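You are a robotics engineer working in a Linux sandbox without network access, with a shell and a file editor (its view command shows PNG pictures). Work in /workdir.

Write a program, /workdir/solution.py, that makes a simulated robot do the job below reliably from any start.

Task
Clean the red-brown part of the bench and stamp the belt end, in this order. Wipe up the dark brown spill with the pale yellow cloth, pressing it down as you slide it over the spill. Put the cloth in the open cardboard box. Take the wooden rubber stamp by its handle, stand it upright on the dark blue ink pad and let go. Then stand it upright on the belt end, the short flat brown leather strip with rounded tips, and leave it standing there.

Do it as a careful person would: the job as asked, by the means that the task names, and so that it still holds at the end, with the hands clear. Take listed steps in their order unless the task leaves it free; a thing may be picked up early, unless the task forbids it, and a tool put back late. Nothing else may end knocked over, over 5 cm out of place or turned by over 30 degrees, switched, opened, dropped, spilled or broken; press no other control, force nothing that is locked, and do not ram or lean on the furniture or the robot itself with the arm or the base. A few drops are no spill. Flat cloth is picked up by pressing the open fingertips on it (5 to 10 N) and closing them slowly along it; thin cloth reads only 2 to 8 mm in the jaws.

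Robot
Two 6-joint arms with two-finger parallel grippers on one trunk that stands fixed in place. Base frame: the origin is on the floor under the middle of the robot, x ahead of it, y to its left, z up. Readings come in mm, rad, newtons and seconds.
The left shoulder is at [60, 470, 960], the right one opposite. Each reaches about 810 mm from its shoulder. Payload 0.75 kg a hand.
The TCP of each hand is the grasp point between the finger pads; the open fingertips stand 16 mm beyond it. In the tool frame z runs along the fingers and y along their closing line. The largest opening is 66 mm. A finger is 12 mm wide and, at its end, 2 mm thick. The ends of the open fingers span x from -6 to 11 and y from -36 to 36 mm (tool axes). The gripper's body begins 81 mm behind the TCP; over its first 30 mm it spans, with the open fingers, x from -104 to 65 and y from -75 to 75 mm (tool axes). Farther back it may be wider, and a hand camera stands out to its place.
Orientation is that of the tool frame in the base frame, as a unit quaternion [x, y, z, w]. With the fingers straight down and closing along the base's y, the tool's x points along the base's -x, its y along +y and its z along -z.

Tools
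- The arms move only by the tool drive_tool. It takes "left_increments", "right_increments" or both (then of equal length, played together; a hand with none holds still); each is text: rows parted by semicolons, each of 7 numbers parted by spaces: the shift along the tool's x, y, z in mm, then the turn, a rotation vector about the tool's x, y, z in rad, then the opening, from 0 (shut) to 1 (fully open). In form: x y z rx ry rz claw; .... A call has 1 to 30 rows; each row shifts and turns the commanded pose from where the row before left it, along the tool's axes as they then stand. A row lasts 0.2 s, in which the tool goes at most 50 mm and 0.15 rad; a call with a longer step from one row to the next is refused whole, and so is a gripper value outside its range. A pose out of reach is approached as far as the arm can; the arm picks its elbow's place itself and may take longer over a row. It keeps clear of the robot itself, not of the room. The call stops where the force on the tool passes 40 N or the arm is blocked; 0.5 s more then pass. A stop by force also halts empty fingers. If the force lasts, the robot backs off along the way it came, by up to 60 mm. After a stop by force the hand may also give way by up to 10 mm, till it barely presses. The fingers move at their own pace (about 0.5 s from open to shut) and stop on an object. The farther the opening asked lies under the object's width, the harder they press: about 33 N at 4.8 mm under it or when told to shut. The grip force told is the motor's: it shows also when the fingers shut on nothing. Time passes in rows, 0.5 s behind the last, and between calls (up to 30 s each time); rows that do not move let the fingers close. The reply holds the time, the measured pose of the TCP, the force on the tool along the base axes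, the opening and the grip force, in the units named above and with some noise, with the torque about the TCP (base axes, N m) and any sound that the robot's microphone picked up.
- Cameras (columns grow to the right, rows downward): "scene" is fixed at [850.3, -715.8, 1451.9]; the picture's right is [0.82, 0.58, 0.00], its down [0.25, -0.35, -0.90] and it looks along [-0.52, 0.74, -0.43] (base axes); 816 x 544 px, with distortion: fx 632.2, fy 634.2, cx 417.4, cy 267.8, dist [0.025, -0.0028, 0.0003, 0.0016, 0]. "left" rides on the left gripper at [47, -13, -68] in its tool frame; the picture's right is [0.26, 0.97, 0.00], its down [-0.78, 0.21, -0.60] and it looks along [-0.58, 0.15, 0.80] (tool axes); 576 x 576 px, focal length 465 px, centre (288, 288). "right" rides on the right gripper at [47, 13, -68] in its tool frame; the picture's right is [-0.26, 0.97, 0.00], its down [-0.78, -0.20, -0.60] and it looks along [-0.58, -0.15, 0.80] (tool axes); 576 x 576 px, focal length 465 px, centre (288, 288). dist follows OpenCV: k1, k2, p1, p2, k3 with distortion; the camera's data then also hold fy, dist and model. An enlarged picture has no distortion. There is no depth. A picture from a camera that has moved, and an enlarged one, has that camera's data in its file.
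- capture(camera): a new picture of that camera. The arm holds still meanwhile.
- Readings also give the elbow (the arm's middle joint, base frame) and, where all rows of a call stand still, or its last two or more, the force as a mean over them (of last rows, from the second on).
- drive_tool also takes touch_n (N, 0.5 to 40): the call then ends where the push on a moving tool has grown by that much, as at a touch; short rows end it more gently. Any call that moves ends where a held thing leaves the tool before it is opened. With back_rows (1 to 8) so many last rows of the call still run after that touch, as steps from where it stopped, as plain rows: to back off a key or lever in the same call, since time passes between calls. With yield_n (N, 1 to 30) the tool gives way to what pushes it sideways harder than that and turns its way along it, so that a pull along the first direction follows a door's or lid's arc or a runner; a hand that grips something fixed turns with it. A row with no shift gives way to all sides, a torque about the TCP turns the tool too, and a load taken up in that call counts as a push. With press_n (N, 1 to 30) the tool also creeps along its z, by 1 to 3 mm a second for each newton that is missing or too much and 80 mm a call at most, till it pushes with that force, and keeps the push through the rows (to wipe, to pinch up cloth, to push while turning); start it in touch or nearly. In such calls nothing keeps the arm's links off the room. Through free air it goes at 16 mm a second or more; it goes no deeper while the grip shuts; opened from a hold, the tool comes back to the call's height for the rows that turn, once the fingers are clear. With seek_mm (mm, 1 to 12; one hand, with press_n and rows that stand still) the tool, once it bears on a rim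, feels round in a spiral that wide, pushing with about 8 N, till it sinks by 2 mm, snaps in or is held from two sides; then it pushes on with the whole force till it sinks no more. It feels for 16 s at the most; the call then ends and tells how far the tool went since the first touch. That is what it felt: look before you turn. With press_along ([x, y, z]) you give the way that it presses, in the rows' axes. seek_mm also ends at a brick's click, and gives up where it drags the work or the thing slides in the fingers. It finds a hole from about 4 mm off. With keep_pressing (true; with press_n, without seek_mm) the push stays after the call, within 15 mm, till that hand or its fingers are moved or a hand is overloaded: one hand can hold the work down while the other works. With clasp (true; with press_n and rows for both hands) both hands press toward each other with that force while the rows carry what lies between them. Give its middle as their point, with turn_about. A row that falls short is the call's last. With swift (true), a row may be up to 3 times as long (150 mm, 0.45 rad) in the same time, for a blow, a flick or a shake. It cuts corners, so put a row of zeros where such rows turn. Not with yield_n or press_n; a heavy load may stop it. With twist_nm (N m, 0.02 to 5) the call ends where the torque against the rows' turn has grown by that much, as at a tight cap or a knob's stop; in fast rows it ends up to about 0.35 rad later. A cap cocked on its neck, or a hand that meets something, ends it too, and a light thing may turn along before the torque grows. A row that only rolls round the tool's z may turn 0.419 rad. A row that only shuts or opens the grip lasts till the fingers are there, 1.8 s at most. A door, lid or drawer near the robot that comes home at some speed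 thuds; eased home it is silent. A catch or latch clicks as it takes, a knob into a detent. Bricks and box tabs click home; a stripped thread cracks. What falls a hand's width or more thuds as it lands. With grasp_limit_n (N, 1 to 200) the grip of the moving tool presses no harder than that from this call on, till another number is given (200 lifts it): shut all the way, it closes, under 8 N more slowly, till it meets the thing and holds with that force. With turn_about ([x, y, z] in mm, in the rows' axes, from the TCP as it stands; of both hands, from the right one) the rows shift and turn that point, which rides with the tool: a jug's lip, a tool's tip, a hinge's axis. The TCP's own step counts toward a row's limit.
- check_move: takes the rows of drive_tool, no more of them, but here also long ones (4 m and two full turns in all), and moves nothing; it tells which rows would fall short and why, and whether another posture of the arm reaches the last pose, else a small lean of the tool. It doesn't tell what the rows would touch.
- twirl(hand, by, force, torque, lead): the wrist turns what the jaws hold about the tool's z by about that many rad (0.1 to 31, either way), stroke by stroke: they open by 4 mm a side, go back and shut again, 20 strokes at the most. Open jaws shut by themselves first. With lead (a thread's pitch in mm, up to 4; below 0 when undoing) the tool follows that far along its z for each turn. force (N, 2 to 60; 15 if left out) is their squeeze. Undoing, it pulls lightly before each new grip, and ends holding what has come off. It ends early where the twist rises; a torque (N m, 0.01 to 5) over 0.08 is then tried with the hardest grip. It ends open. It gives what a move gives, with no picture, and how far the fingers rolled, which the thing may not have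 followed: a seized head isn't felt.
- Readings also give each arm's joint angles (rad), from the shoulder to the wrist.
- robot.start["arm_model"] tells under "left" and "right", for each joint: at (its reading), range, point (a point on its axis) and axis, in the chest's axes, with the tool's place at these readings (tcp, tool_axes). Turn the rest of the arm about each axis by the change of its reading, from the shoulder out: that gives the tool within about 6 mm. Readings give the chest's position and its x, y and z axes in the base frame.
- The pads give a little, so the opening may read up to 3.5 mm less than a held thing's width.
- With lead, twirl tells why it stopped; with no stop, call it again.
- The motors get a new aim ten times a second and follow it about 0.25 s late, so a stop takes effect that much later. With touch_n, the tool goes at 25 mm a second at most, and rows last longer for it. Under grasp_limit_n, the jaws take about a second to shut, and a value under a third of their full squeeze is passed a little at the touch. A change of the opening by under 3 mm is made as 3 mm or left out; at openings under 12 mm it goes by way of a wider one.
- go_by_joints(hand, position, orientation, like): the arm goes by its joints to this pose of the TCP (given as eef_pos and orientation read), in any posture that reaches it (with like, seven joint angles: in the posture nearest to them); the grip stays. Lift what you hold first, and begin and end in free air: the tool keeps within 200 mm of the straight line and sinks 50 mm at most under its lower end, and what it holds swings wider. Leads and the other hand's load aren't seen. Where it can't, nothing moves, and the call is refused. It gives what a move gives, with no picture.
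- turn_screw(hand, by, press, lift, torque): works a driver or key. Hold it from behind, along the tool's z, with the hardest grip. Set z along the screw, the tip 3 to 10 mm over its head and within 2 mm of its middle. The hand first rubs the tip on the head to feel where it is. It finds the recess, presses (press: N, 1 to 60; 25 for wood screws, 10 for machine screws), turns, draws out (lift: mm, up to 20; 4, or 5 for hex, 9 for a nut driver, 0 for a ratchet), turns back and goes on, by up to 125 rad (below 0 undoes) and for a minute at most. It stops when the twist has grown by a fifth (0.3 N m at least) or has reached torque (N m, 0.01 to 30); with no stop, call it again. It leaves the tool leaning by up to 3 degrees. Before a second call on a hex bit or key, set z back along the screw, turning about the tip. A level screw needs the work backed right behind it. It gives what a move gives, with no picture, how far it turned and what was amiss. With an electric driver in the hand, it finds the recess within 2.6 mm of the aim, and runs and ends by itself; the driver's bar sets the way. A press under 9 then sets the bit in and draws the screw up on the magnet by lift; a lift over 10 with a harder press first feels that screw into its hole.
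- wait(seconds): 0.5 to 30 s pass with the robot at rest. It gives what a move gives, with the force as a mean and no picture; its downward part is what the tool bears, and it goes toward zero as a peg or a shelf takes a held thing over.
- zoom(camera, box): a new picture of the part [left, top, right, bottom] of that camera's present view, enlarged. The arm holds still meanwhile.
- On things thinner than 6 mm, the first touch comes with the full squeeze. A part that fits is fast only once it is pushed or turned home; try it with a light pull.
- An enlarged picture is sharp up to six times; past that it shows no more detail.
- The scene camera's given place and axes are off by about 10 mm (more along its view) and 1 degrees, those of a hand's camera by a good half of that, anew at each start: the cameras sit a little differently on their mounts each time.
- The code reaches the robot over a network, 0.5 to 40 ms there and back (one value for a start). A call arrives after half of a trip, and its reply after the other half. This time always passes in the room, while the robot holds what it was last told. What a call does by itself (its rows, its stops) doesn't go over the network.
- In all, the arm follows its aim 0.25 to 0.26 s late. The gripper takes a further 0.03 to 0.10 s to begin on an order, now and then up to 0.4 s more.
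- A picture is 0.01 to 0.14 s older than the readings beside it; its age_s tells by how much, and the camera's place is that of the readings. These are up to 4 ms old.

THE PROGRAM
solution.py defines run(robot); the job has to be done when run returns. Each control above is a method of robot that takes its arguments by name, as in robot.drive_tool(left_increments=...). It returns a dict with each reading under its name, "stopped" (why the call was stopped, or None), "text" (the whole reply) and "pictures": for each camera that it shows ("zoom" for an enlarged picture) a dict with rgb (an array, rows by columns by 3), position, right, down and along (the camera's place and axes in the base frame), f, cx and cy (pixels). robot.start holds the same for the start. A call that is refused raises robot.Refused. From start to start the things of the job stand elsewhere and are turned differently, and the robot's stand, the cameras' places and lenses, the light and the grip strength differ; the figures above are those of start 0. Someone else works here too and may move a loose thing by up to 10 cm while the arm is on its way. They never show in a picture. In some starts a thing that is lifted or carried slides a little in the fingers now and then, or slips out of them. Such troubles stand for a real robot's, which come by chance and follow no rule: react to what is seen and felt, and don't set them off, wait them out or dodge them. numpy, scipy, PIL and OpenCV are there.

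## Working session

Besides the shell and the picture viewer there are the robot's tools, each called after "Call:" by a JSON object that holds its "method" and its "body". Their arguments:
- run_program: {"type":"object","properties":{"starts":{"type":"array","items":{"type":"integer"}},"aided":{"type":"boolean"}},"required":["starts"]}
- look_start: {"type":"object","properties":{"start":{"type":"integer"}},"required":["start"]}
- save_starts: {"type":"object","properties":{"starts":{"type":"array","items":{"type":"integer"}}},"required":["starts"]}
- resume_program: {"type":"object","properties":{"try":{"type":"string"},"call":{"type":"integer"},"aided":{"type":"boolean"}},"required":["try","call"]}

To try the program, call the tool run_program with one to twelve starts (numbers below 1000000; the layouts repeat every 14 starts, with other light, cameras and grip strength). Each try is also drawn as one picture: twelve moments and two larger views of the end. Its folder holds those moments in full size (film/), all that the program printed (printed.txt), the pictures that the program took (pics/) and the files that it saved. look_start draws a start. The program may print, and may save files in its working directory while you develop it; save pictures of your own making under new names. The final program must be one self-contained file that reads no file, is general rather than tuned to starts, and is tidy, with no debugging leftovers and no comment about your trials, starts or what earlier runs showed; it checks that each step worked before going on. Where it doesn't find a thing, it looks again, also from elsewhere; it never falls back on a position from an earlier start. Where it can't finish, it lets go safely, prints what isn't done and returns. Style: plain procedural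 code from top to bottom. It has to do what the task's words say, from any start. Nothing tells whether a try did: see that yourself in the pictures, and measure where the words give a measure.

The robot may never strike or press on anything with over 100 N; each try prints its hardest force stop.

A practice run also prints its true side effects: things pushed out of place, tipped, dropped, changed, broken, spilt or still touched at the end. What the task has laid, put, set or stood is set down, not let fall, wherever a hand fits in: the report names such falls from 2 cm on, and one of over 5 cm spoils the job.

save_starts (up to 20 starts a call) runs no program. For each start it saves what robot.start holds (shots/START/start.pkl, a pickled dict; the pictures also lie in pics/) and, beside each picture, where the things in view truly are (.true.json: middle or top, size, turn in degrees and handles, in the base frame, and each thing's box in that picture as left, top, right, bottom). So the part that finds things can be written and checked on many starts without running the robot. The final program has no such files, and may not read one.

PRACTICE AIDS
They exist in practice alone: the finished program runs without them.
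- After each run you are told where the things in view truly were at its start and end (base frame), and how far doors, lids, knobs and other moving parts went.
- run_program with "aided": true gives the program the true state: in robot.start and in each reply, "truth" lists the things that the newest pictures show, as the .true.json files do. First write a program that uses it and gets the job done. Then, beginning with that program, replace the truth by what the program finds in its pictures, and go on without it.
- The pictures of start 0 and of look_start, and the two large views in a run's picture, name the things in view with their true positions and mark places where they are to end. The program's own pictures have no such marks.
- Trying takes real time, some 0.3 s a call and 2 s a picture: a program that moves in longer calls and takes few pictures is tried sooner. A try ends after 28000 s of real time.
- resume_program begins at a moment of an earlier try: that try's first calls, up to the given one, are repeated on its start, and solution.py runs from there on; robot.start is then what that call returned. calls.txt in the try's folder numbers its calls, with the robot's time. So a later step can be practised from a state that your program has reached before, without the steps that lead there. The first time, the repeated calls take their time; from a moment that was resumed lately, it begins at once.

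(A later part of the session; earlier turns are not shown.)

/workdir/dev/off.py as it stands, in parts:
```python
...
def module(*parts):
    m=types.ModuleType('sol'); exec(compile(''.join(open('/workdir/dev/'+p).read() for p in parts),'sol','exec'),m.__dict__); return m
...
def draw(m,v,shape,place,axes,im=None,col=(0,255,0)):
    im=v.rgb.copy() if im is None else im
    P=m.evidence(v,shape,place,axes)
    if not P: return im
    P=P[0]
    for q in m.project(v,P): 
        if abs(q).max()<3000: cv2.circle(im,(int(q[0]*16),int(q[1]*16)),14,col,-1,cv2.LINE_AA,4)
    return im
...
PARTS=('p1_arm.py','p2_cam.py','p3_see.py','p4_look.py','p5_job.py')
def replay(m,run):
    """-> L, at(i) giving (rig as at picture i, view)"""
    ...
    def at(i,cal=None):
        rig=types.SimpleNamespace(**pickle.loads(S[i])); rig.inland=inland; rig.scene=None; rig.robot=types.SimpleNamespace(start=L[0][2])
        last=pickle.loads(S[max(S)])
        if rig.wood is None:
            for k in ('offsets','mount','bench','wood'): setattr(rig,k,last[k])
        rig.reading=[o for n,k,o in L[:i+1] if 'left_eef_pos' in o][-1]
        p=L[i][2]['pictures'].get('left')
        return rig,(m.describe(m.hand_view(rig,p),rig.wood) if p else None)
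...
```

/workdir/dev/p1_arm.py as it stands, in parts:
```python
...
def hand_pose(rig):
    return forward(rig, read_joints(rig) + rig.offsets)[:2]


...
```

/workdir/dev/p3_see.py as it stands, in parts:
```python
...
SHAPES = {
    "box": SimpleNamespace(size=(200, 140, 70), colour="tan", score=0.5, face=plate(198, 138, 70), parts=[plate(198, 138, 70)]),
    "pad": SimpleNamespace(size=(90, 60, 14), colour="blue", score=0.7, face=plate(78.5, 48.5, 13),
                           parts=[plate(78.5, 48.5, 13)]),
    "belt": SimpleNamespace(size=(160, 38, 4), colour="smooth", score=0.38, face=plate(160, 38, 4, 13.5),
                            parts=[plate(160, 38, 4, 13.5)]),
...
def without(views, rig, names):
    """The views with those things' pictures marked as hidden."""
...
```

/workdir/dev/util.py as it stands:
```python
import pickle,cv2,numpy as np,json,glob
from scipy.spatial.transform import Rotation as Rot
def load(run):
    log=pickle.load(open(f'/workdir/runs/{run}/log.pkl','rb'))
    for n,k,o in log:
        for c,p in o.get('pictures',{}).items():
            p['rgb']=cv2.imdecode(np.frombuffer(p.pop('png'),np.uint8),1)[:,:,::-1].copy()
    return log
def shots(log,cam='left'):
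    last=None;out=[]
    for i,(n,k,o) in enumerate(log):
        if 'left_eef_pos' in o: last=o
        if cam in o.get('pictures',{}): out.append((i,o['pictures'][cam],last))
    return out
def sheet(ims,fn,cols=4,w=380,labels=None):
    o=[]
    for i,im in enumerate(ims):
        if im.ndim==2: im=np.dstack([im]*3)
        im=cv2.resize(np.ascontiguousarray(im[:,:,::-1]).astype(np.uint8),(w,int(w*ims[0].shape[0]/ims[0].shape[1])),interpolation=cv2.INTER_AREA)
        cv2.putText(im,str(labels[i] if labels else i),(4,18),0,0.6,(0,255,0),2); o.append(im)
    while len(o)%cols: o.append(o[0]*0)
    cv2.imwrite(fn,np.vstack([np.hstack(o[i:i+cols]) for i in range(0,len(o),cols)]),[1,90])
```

```bash
cd /workdir/runs && for s in 29 32; do echo == $s; tail -22 013_start$s/notes.txt | cut -c1-170; done; for s in 31 33 34; do echo == $s; sed -n '/in box/,$p' 013_start$s/notes.txt | cut -c1-150 | head -60; done
```

```text
== 29
#21 t21 survey 885.91 [573.82, 351.38, 885.91] [465.63, -7.99, 885.91] [390.25, 207.86, 885.91] [324.39, 114.71, 885.91] [701.3, 263.51, 885.91] [528.59, 223.66, 885.91] 
#24 t36 locate cloth [-1.0, 0.05, -0.0] [np.int64(0), np.int64(0), np.int64(0)] | w 66.0 0.0 F [-20.1, 6.7, -6.6] 
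#24 t36 plan 12.6 25.96 [700.31, 263.55, 887.91] lean 36 yaw -3 | w 66.0 0.0 F [-20.1, 6.7, -6.6] 
#29 t41 under 0.9399999976158142 | w 66.0 0.1 F [4.9, -1.2, 5.2] 
#32 t55 pinched [5.9, -4.02, 2.68] | w 2.2 15.5 F [5.8, -3.6, 12.3] 
#33 t58 plan -5.4 27.42 lean 6 yaw 2 | w 2.2 15.7 F [-0.1, 0.4, -8.8] 
#40 t76 wiped 0.44 [1.07, -1.07, -0.16] | w 2.2 15.4 F [-21.3, 10.9, 13.0] 
#41 t79 plan -4.5 23.46 lean 3 yaw -73 | w 2.2 14.9 F [-0.8, -0.4, -8.4] 
#48 t100 wiped -0.24 [12.51, 9.21, -1.16] | w 2.2 14.6 F [-11.2, 15.0, 15.9] 
#53 t107 left 1.0 0 | w 2.2 15.3 F [-0.6, -0.5, -8.5] 
#53 t107 plan 32.2 26.29 [465.63, -7.99, 935.91] lean 24 yaw -50 | w 2.2 15.3 F [-0.6, -0.5, -8.5] 
#56 t112 box kept 0.9200000166893005 | w 2.2 15.1 F [-13.9, 17.7, -7.8] 
#58 t116 down [0.75, 0.55, -1.24] | w 2.2 15.0 F [4.4, -2.3, 6.3] 
#65 t123 in box 0.10999999940395355 [761.46, -238.59, 885.91] | w 66.0 0.2 F [6.6, -7.1, -0.8] 
#68 t127 locate cloth [22.07, -13.89, 0.0] [np.int64(0), np.int64(0), np.int64(0)] | w 66.0 0.1 F [-16.1, 18.0, -4.0] 
#72 t130 locate cloth [-19.07, -1.28, 0.0] [np.int64(0), np.int64(0), np.int64(0)] | w 66.0 0.0 F [20.7, -19.5, 5.2] 
#75 t133 locate cloth [26.58, 16.8, 0.0] [np.int64(0), np.int64(0), np.int64(0)] | w 66.0 0.0 F [-13.5, 21.0, -5.1] 
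#78 t136 locate cloth [-10.46, -15.48, -0.0] [np.int64(0), np.int64(0), np.int64(0)] | w 66.0 0.0 F [16.8, -20.5, 2.6] 
#81 t138 locate cloth [-10.9, -3.61, 0.0] [np.int64(0), np.int64(0), np.int64(0)] | w 66.0 0.1 F [-19.2, 17.6, -6.3] 
#81 t138 plan inf -inf [769.68, -256.04, 887.91] None | w 66.0 0.1 F [-19.2, 17.6, -6.3] 
== 32
#21 t20 survey 885.32 [559.54, 353.55, 885.32] [524.16, -27.56, 885.32] [440.91, 123.57, 885.32] [333.43, 112.67, 885.32] [712.04, 256.74, 885.32] [539.01, 218.39, 885.32
#24 t37 locate cloth [-0.11, 0.46, -0.0] [np.int64(0), np.int64(0), np.int64(0)] | w 66.0 0.0 F [-18.7, 5.7, -5.8] 
#24 t37 plan 11.7 22.38 [711.94, 257.2, 887.32] lean 39 yaw -18 | w 66.0 0.0 F [-18.7, 5.7, -5.8] 
#29 t42 under 1.0 | w 66.0 0.1 F [5.9, -1.8, 5.2] 
#32 t53 pinched [5.72, -3.19, 3.2] | w 2.0 32.1 F [3.9, -0.5, 9.8] 
#33 t56 plan -4.5 23.14 lean 9 yaw 3 | w 2.0 31.9 F [8.9, -3.6, -2.9] 
#39 t76 wiped 0.57 [8.24, -5.53, 0.26] | w 2.0 32.2 F [16.6, -10.0, 14.2] 
#40 t78 plan -3.02 20.81 lean 6 yaw -58 | w 2.0 31.7 F [-21.0, 9.7, -11.2] 
#47 t99 wiped 0.15 [14.06, 9.38, 0.17] | w 2.0 31.9 F [-9.0, 13.8, 16.0] 
#52 t105 left 1.0 0 | w 2.0 32.0 F [-18.0, 4.2, -11.0] 
#52 t105 plan 42.7 20.11 [524.16, -27.56, 947.32] lean 39 yaw -47 | w 2.0 32.0 F [-18.0, 4.2, -11.0] 
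#55 t110 box kept 0.7900000214576721 | w 2.0 31.9 F [-12.7, 14.4, -3.8] 
#57 t114 down [2.69, 1.26, -0.67] | w 2.0 32.0 F [3.0, -5.2, 5.8] 
#64 t121 in box 0.14000000059604645 [766.37, -245.27, 885.32] | w 66.0 0.0 F [5.5, -4.6, -3.7] 
#67 t124 locate cloth [30.93, -14.19, 0.0] [np.int64(0), np.int64(0), np.int64(0)] | w 66.0 0.1 F [3.5, -2.1, 5.5] 
#71 t128 locate cloth [-18.52, -1.02, 0.0] [np.int64(0), np.int64(0), np.int64(0)] | w 66.0 0.1 F [19.3, -17.2, 3.2] 
#74 t131 locate cloth [23.79, 13.47, -0.0] [np.int64(0), np.int64(0), np.int64(0)] | w 66.0 0.0 F [-9.5, 18.3, -3.7] 
#78 t134 locate cloth [-13.74, -10.33, 0.0] [np.int64(0), np.int64(0), np.int64(0)] | w 66.0 0.1 F [-14.5, 15.6, -3.4] 
#81 t137 locate cloth [-8.78, -2.76, 0.0] [np.int64(0), np.int64(0), np.int64(0)] | w 66.0 0.0 F [17.5, -17.2, 3.5] 
#81 t137 plan inf -inf [780.05, -260.1, 887.32] None | w 66.0 0.0 F [17.5, -17.2, 3.5] 
== 31
#65 t130 in box 0.17000000178813934 None | w 66.0 0.1 F [6.1, -5.3, -2.5] 
#68 t133 locate stamp [0.25, 0.01, 0.0] [np.float64(0.87), np.float64(1.0), np.float32(1.0)] | w 66.0 0.0 F [-20.7, 6.6, -8.3] 
#71 t136 locate pad [0.66, -0.27, 0.0] [np.float64(0.98), np.float64(1.0), np.float32(1.0)] | w 66.0 0.0 F [-1.9, 2.4, -0.7] 
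#71 t136 off pad [70.24, -205.67, 0.56] 0.87 0.98 | w 66.0 0.0 F [-1.9, 2.4, -0.7] 
#71 t136 plan 1.05 62.37 lean 3 yaw 42 | w 66.0 0.0 F [-1.9, 2.4, -0.7] 
#74 t141 stamp at 20 [-0.36, 0.79, 0.0] 0.89 0.97 | w 66.0 0.1 F [-11.5, 2.6, -2.8] 
#77 t143 stamp at 0 [-0.55, -0.31, 0.0] 0.78 1.0 | w 66.0 0.1 F [-20.3, 5.5, -4.6] 
#79 t146 gripped [5.0, 1.73, 55.8] | w 22.0 32.8 F [-7.4, 2.1, 2.1] 
#84 t152 held [0.41, 0.19, -1.58] [-0.36, 0.09, 0.32] 0.83 0.75 | w 22.0 33.2 F [-17.6, 15.8, -6.9] 
#84 t152 target [-0.28, 0.55, 0.0] 0.55 0.29 0.9800000190734863 | w 22.0 33.2 F [-17.6, 15.8, -6.9] 
#89 t158 held [0.01, 0.06, 0.19] [-1.19, 0.07, -0.02] 0.78 0.82 | w 22.0 32.9 F [-27.1, 8.2, -7.1] 
#90 t159 hover [-1.06, 0.36, 15.86] | w 22.0 32.9 F [32.1, -10.0, 3.4] 
#92 t160 held [0.03, -0.12, -0.63] [0.37, -0.94, 0.18] 0.78 0.83 | w 22.0 32.8 F [31.2, -9.9, 4.4] 
#94 t161 hover [0.74, 0.02, 11.36] | w 22.0 32.6 F [2.4, 0.7, 4.6] 
#95 t162 hover [0.37, -1.8, 1.61] | w 22.0 33.0 F [26.3, -8.5, 9.7] 
#96 t165 set [1.43, -2.07, 1.51] | w 22.0 33.2 F [22.2, -7.8, 10.8] 
#102 t173 locate stamp [2.19, -2.36, 0.0] [np.float64(0.86), np.float64(1.0), np.float32(1.0)] | w 66.0 0.1 F [19.3, -6.5, 3.6] 
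#105 t176 locate pad [-0.22, 0.08, 0.0] [np.float64(0.97), np.float64(1.0), np.float32(1.0)] | w 66.0 0.0 F [-12.2, 13.4, -9.5] 
#105 t176 off pad [66.03, -206.52, 0.55] 0.86 0.97 | w 66.0 0.0 F [-12.2, 13.4, -9.5] 
#105 t176 plan 1.36 64.6 lean 6 yaw 42 | w 66.0 0.0 F [-12.2, 13.4, -9.5] 
#108 t181 stamp at 20 [-0.35, 0.5, 0.0] 0.92 0.84 | w 66.0 0.0 F [-24.3, 7.8, -7.7] 
#112 t184 stamp at 0 [-0.18, -0.3, 0.0] 0.75 1.0 | w 66.0 0.0 F [5.1, -2.4, 5.8] 
#114 t187 gripped [3.2, 6.12, 55.68] | w 22.0 33.8 F [12.2, -3.6, 7.2] 
#119 t193 held [0.58, -0.02, -1.66] [-0.23, 0.93, 0.39] 0.87 0.7 | w 22.0 32.8 F [-16.6, 15.4, -5.7] 
#119 t193 target [-0.25, 0.51, 0.0] 0.92 0.54 0.9300000071525574 | w 22.0 32.8 F [-16.6, 15.4, -5.7] 
#120 t194 hover [1.83, 0.46, 15.5] | w 22.0 33.1 F [21.1, -18.3, 3.5] 
#122 t195 held [-0.19, 0.14, 0.56] [-0.33, 0.73, -0.07] 0.79 0.75 | w 22.0 33.1 F [18.8, -15.0, 2.7] 
#122 t195 target [0.01, 0.36, 0.0] 0.88 0.49 0.9900000095367432 | w 22.0 33.1 F [18.8, -15.0, 2.7] 
#123 t196 hover [-0.85, 1.11, 9.81] | w 22.0 33.0 F [18.9, -16.7, 1.9] 
#124 t197 hover [0.44, 1.05, 2.78] | w 21.8 33.2 F [7.4, -5.8, 14.8] 
#125 t200 set [1.95, 0.65, 2.65] | w 22.0 33.1 F [6.2, -4.3, 12.3] 
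#130 t205 after stamp [1.21, 1.32, 0.0] [np.float64(0.8), np.float64(1.0), np.float32(0.97)] | w 66.0 0.1 F [-18.6, 16.8, -9.7] 
#130 t205 after pad None None | w 66.0 0.1 F [-18.6, 16.8, -9.7] 
#133 t209 locate stamp [0.98, -0.83, 0.0] [np.float64(0.89), np.float64(1.0), np.float32(1.0)] | w 66.0 0.0 F [14.1, -13.0, 4.0] 
#136 t211 locate pad [-3.33, 4.63, 0.0] [np.float64(0.72), np.float64(0.61), np.float32(0.99)] | w 66.0 0.1 F [17.6, -16.5, 7.9] 
#136 t211 off pad [-6.58, -2.12, 0.0] 0.89 0.72 | w 66.0 0.1 F [17.6, -16.5, 7.9] 
#139 t214 locate stamp [0.25, -0.42, 0.0] [np.float64(0.89), np.float64(1.0), np.float32(1.0)] | w 66.0 0.0 F [-15.5, 12.8, -10.3] 
#142 t216 locate belt [0.3, 0.01, 0.0] [np.float64(0.6), np.float64(1.0), np.float32(0.95)] | w 66.0 0.1 F [9.6, -14.4, 6.8] 
#142 t216 off belt [-78.9, -93.64, -0.18] 0.89 0.6 | w 66.0 0.1 F [9.6, -14.4, 6.8] 
#142 t216 plan 0.94 58.93 lean 0 yaw 19 | w 66.0 0.1 F [9.6, -14.4, 6.8] 
#145 t221 stamp at 20 [-1.84, 0.91, 0.0] 0.76 1.0 | w 66.0 0.1 F [-20.3, 17.4, -9.4] 
#148 t223 stamp at 0 [0.08, -0.04, 0.0] 0.64 1.0 | w 66.0 0.0 F [4.0, -3.5, 6.3] 
#150 t226 gripped [2.24, -1.42, 53.27] | w 20.7 32.7 F [10.4, -8.5, 0.9] 
#155 t231 held [0.35, 0.97, -2.97] [-0.79, 1.17, 0.08] 0.74 0.73 | w 20.7 32.9 F [13.1, -16.1, 1.2] 
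#155 t231 target [-0.96, 0.73, 0.0] 0.87 0.67 0.8799999952316284 | w 20.7 32.9 F [13.1, -16.1, 1.2] 
#157 t233 hover [0.31, 0.96, 15.93] | w 20.7 33.1 F [-11.6, 15.4, -4.6] 
#159 t234 held [0.27, 0.18, 0.01] [-0.35, -0.03, -0.08] 0.75 0.75 | w 20.7 32.9 F [-11.0, 15.0, -4.7] 
#159 t234 target [-1.53, 1.23, 0.0] 0.56 0.32 0.7300000190734863 | w 20.7 32.9 F [-11.0, 15.0, -4.7] 
#164 t238 held [-0.2, -0.11, 0.01] [0.15, -0.49, -0.13] 0.83 0.65 | w 20.7 33.2 F [-20.3, 16.3, -6.6] 
#165 t239 hover [0.25, -1.04, 14.65] | w 20.7 33.5 F [19.3, -17.2, 3.1] 
#167 t240 held [-0.28, -0.21, 0.13] [-0.07, 0.27, 0.14] 0.78 0.66 | w 20.7 33.4 F [18.0, -16.9, 2.2] 
#168 t241 hover [0.43, -0.29, 8.12] | w 20.7 32.9 F [23.0, -20.6, 3.9] 
#169 t242 hover [-0.55, 0.68, 2.93] | w 20.7 32.8 F [22.0, -18.8, 3.7] 
#170 t244 set [2.14, 0.24, 2.42] | w 20.7 33.0 F [19.1, -16.3, 10.4] 
#176 t252 locate stamp [0.32, 0.24, 0.0] [np.float64(0.9), np.float64(1.0), np.float32(0.99)] | w 66.0 0.1 F [18.2, -16.9, 10.8] 
#179 t255 locate belt [-0.12, -0.19, 0.0] [np.float64(0.61), np.float64(1.0), np.float32(0.95)] | w 66.0 0.0 F [8.6, -11.2, 4.4] 
#179 t255 off belt [-78.75, -94.39, -0.18] 0.9 0.61 | w 66.0 0.0 F [8.6, -11.2, 4.4] 
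#179 t255 plan 0.94 59.33 lean 0 yaw 9 | w 66.0 0.0 F [8.6, -11.2, 4.4] 
#182 t259 stamp at 20 [-1.06, 0.63, 0.0] 0.74 1.0 | w 66.0 0.1 F [-20.0, 17.2, -9.3] 
#185 t262 stamp at 0 [0.03, 0.36, 0.0] 0.69 1.0 | w 66.0 0.1 F [4.5, -4.7, 7.3] 
== 33
#65 t121 in box 0.05999999865889549 None | w 65.6 0.1 F [13.2, -13.6, 2.1] 
#68 t126 locate stamp [0.27, -0.44, 0.0] [np.float64(0.91), np.float64(1.0), np.float32(1.0)] | w 65.6 0.0 F [-16.3, 0.4, -6.9] 
#71 t129 locate pad [0.16, 0.28, 0.0] [np.float64(0.95), np.float64(1.0), np.float32(1.0)] | w 65.6 0.1 F [-14.9, 13.7, -8.9] 
#71 t129 off pad [137.27, -285.27, 0.16] 0.91 0.95 | w 65.6 0.1 F [-14.9, 13.7, -8.9] 
#71 t129 plan 0.7 67.93 lean 0 yaw 33 | w 65.6 0.1 F [-14.9, 13.7, -8.9] 
#74 t134 stamp at 20 [-0.11, 0.44, 0.0] 0.96 1.0 | w 65.6 0.1 F [-17.1, 1.7, -5.7] 
#77 t136 stamp at 0 [0.18, 0.07, 0.0] 0.91 1.0 | w 65.6 0.1 F [1.5, 0.1, 5.8] 
#79 t139 gripped [2.27, -0.03, 54.25] | w 21.8 32.9 F [-10.9, 0.4, 0.4] 
#84 t146 held [0.32, -0.51, -0.61] [0.08, -0.59, 0.09] 0.79 0.88 | w 21.8 33.0 F [-17.2, 16.2, -5.6] 
#84 t146 target [-0.06, 0.18, 0.0] 0.92 0.46 0.9399999976158142 | w 21.8 33.0 F [-17.2, 16.2, -5.6] 
#85 t147 hover [-0.19, -0.74, 16.71] | w 21.8 33.1 F [-19.5, 16.8, -7.6] 
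#87 t148 held [-0.26, 0.22, 0.35] [0.14, 0.11, 0.17] 0.77 0.88 | w 21.8 33.3 F [-17.6, 15.9, -6.1] 
#87 t148 target [-0.17, 0.09, 0.0] 0.86 0.43 0.9300000071525574 | w 21.8 33.3 F [-17.6, 15.9, -6.1] 
#89 t150 hover [-0.52, 0.0, 9.64] | w 21.8 33.2 F [17.6, -15.3, 0.9] 
#90 t151 hover [-0.14, -0.11, 2.62] | w 21.8 33.1 F [2.7, -2.9, 5.5] 
#91 t153 set [-0.26, -1.53, 1.99] | w 21.8 32.5 F [0.6, -2.0, 9.6] 
#96 t159 after stamp [0.99, -0.13, 0.0] [np.float64(0.9), np.float64(1.0), np.float32(0.98)] | w 65.7 0.1 F [4.2, -4.2, -3.4] 
#96 t159 after pad None None | w 65.7 0.1 F [4.2, -4.2, -3.4] 
#99 t163 locate stamp [1.13, -0.85, 0.0] [np.float64(0.83), np.float64(1.0), np.float32(0.94)] | w 65.7 0.0 F [13.7, -11.8, 2.5] 
#102 t165 locate pad None None | w 65.7 0.1 F [16.5, -17.1, 6.6] 
#168 t240 locate pad None None | w 65.7 0.0 F [-14.6, 13.4, -7.9] 
#213 t290 locate pad [-4.39, 4.38, 0.0] [np.float64(0.72), np.float64(0.6), np.float32(0.68)] | w 65.7 0.1 F [-13.6, 15.6, -7.8] 
#213 t290 off pad [-7.66, -0.52, 0.01] 0.83 0.72 | w 65.7 0.1 F [-13.6, 15.6, -7.8] 
#216 t294 locate stamp [-0.21, 0.07, 0.0] [np.float64(0.84), np.float64(1.0), np.float32(0.94)] | w 65.7 0.1 F [16.2, -17.0, 6.0] 
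#219 t296 locate belt [0.57, -0.19, 0.0] [np.float64(0.59), np.float64(1.0), np.float32(0.91)] | w 65.7 0.1 F [11.1, -13.8, 5.8] 
#219 t296 off belt [-93.18, -82.26, 0.05] 0.84 0.59 | w 65.7 0.1 F [11.1, -13.8, 5.8] 
#219 t296 plan 1.08 66.35 lean 0 yaw 27 | w 65.7 0.1 F [11.1, -13.8, 5.8] 
#222 t301 stamp at 20 [-0.93, 0.88, 0.0] 0.89 1.0 | w 65.7 0.1 F [-17.1, 16.1, -7.3] 
#225 t304 stamp at 0 [-0.4, -0.05, 0.0] 0.74 1.0 | w 65.7 0.1 F [-10.0, 7.9, -1.9] 
#229 t308 gripped [2.59, 0.27, 58.72] | w 22.2 32.6 F [10.3, -9.1, -0.4] 
#234 t313 held [0.23, -0.66, -2.59] [-0.21, -0.3, 0.4] 0.76 0.87 | w 22.2 33.1 F [11.8, -13.8, 0.7] 
#234 t313 target [-0.56, -0.42, 0.0] 0.96 0.9 0.7799999713897705 | w 22.2 33.1 F [11.8, -13.8, 0.7] 
#236 t315 hover [0.03, -0.15, 15.62] | w 22.2 33.2 F [-10.3, 12.9, -4.0] 
#238 t316 held [0.45, 0.28, -0.56] [-0.03, -0.05, -0.24] 0.77 0.87 | w 22.2 33.1 F [-9.4, 11.5, -3.9] 
#238 t316 target [-1.03, -0.33, 0.0] 0.97 0.91 0.5799999833106995 | w 22.2 33.1 F [-9.4, 11.5, -3.9] 
#239 t316 hover [-0.37, 0.01, 10.47] | w 22.2 32.7 F [0.0, -1.8, 6.3] 
#240 t318 hover [-0.04, 0.66, 1.82] | w 22.2 33.3 F [3.4, -6.0, 16.1] 
#241 t320 set [0.2, 0.05, 1.81] | w 22.2 33.3 F [-0.8, 1.1, 7.5] 
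#246 t325 after stamp [1.17, 1.26, 0.0] [np.float64(0.87), np.float64(1.0), np.float32(1.0)] | w 66.0 0.0 F [1.3, -1.3, -8.0] 
#246 t325 after belt [-0.74, -0.2, 0.0] [np.float64(0.53), np.float64(0.92), np.float32(0.76)] | w 66.0 0.0 F [1.3, -1.3, -8.0] 
#246 t325 off belt [-0.36, -2.37, -0.01] 0.87 0.53 | w 66.0 0.0 F [1.3, -1.3, -8.0] 
== 34
#65 t121 in box 0.09000000357627869 None | w 65.8 0.1 F [0.4, -1.5, -7.1] 
#68 t125 locate stamp [0.13, -0.45, 0.0] [np.float64(0.9), np.float64(1.0), np.float32(0.99)] | w 65.8 0.1 F [-0.9, -1.0, 3.9] 
#71 t128 locate pad [0.37, -0.7, 0.0] [np.float64(0.97), np.float64(1.0), np.float32(1.0)] | w 65.8 0.0 F [13.0, -7.3, 5.1] 
#71 t128 off pad [28.39, -140.62, -0.04] 0.9 0.97 | w 65.8 0.0 F [13.0, -7.3, 5.1] 
#71 t128 plan 0.31 172.41 lean 0 yaw 17 | w 65.8 0.0 F [13.0, -7.3, 5.1] 
#74 t131 stamp at 20 [-0.27, 0.4, 0.0] 0.88 1.0 | w 65.8 0.1 F [-18.3, 2.8, -6.8] 
#77 t134 stamp at 0 [0.14, 0.09, 0.0] 0.79 1.0 | w 65.8 0.0 F [4.2, -1.6, 5.6] 
#80 t138 gripped [2.46, -0.36, 52.99] | w 21.1 32.9 F [2.4, -0.1, 5.7] 
#85 t143 held [0.04, -0.26, -1.73] [-0.63, 0.08, -0.02] 0.95 0.63 | w 21.1 32.9 F [14.5, -7.6, 0.1] 
#85 t143 target [0.37, 0.56, 0.0] 0.86 0.43 1.0 | w 21.1 32.9 F [14.5, -7.6, 0.1] 
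#87 t144 hover [0.79, -0.4, 16.04] | w 21.1 32.8 F [1.3, -1.0, 5.4] 
#89 t145 held [0.22, -0.06, 0.02] [0.04, 0.11, -0.01] 0.94 0.63 | w 21.1 33.1 F [1.4, -1.8, 6.0] 
#89 t145 target [0.2, 0.32, 0.0] 0.86 0.43 1.0 | w 21.1 33.1 F [1.4, -1.8, 6.0] 
#90 t146 hover [-0.08, -0.68, 10.55] | w 21.1 33.3 F [1.2, -1.7, 6.3] 
#91 t147 hover [1.15, 0.04, 2.8] | w 21.1 33.1 F [7.7, -3.8, 17.2] 
#92 t149 set [1.37, -0.06, 2.79] | w 21.1 32.5 F [6.2, -4.6, 12.6] 
#97 t155 after stamp [1.38, 0.39, 0.0] [np.float64(0.79), np.float64(1.0), np.float32(1.0)] | w 65.6 0.0 F [1.2, 0.2, -9.1] 
#97 t155 after pad None None | w 65.6 0.0 F [1.2, 0.2, -9.1] 
#100 t158 locate stamp [0.57, -1.13, 0.0] [np.float64(0.85), np.float64(1.0), np.float32(0.99)] | w 65.6 0.1 F [12.5, -7.8, 4.0] 
#103 t160 locate pad [408.3, 71.08, 0.0] [np.float64(0.7), np.float64(0.71), np.float32(0.91)] | w 65.6 0.0 F [12.5, -8.5, 5.3] 
#106 t165 locate pad None None | w 65.6 0.0 F [-1.3, -0.7, 2.8] 
#172 t240 locate pad None None | w 65.6 0.1 F [-25.6, 7.0, -8.9] 
```

```bash
cd /workdir/dev && cat > t17.py <<'E'
# t17.py run:i,i,.. run:i,..  -> overlays a.jpg
from off import *
m=module(*PARTS); ims=[];lab=[]
for a in sys.argv[1:]:
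    run,ids=a.split(':'); L,at=replay(m,run)
    for i in map(int,ids.split(',')):
        P=L[i][2].get('pictures',{})
        if 'left' not in P:
            im=list(P.values())[0]['rgb']; ims.append(im[:,137:679]); lab.append(f'{run[9:]}:{i}'); continue
        rig,v=at(i); im=(v.rgb*(0.5+0.5*v.clear[...,None])).astype(np.uint8); tcp,tool=m.hand_pose(rig)
        if rig.load=='stamp': rig.things['stamp'].place,rig.things['stamp'].axes=tcp+tool@rig.held[0],tool@rig.held[1]
        for n in m.SHAPES:
            if n in rig.things: draw(m,v if n=='stamp' else m.without([v],rig,['stamp'])[0],m.SHAPES[n],rig.things[n].place,rig.things[n].axes,im)
        ims.append(im); lab.append(f'{run[9:]}:{i}')
cols=3 if len(ims)<=6 else 4 if len(ims)<=12 else 5
sheet(ims,'a.jpg',cols,min(576,1700//cols),lab)
E
python t17.py 013_start29:65,68 013_start31:84,119,130,136,155,159 013_start33:96,102 013_start34:97,103
```

```text
(no output)
```

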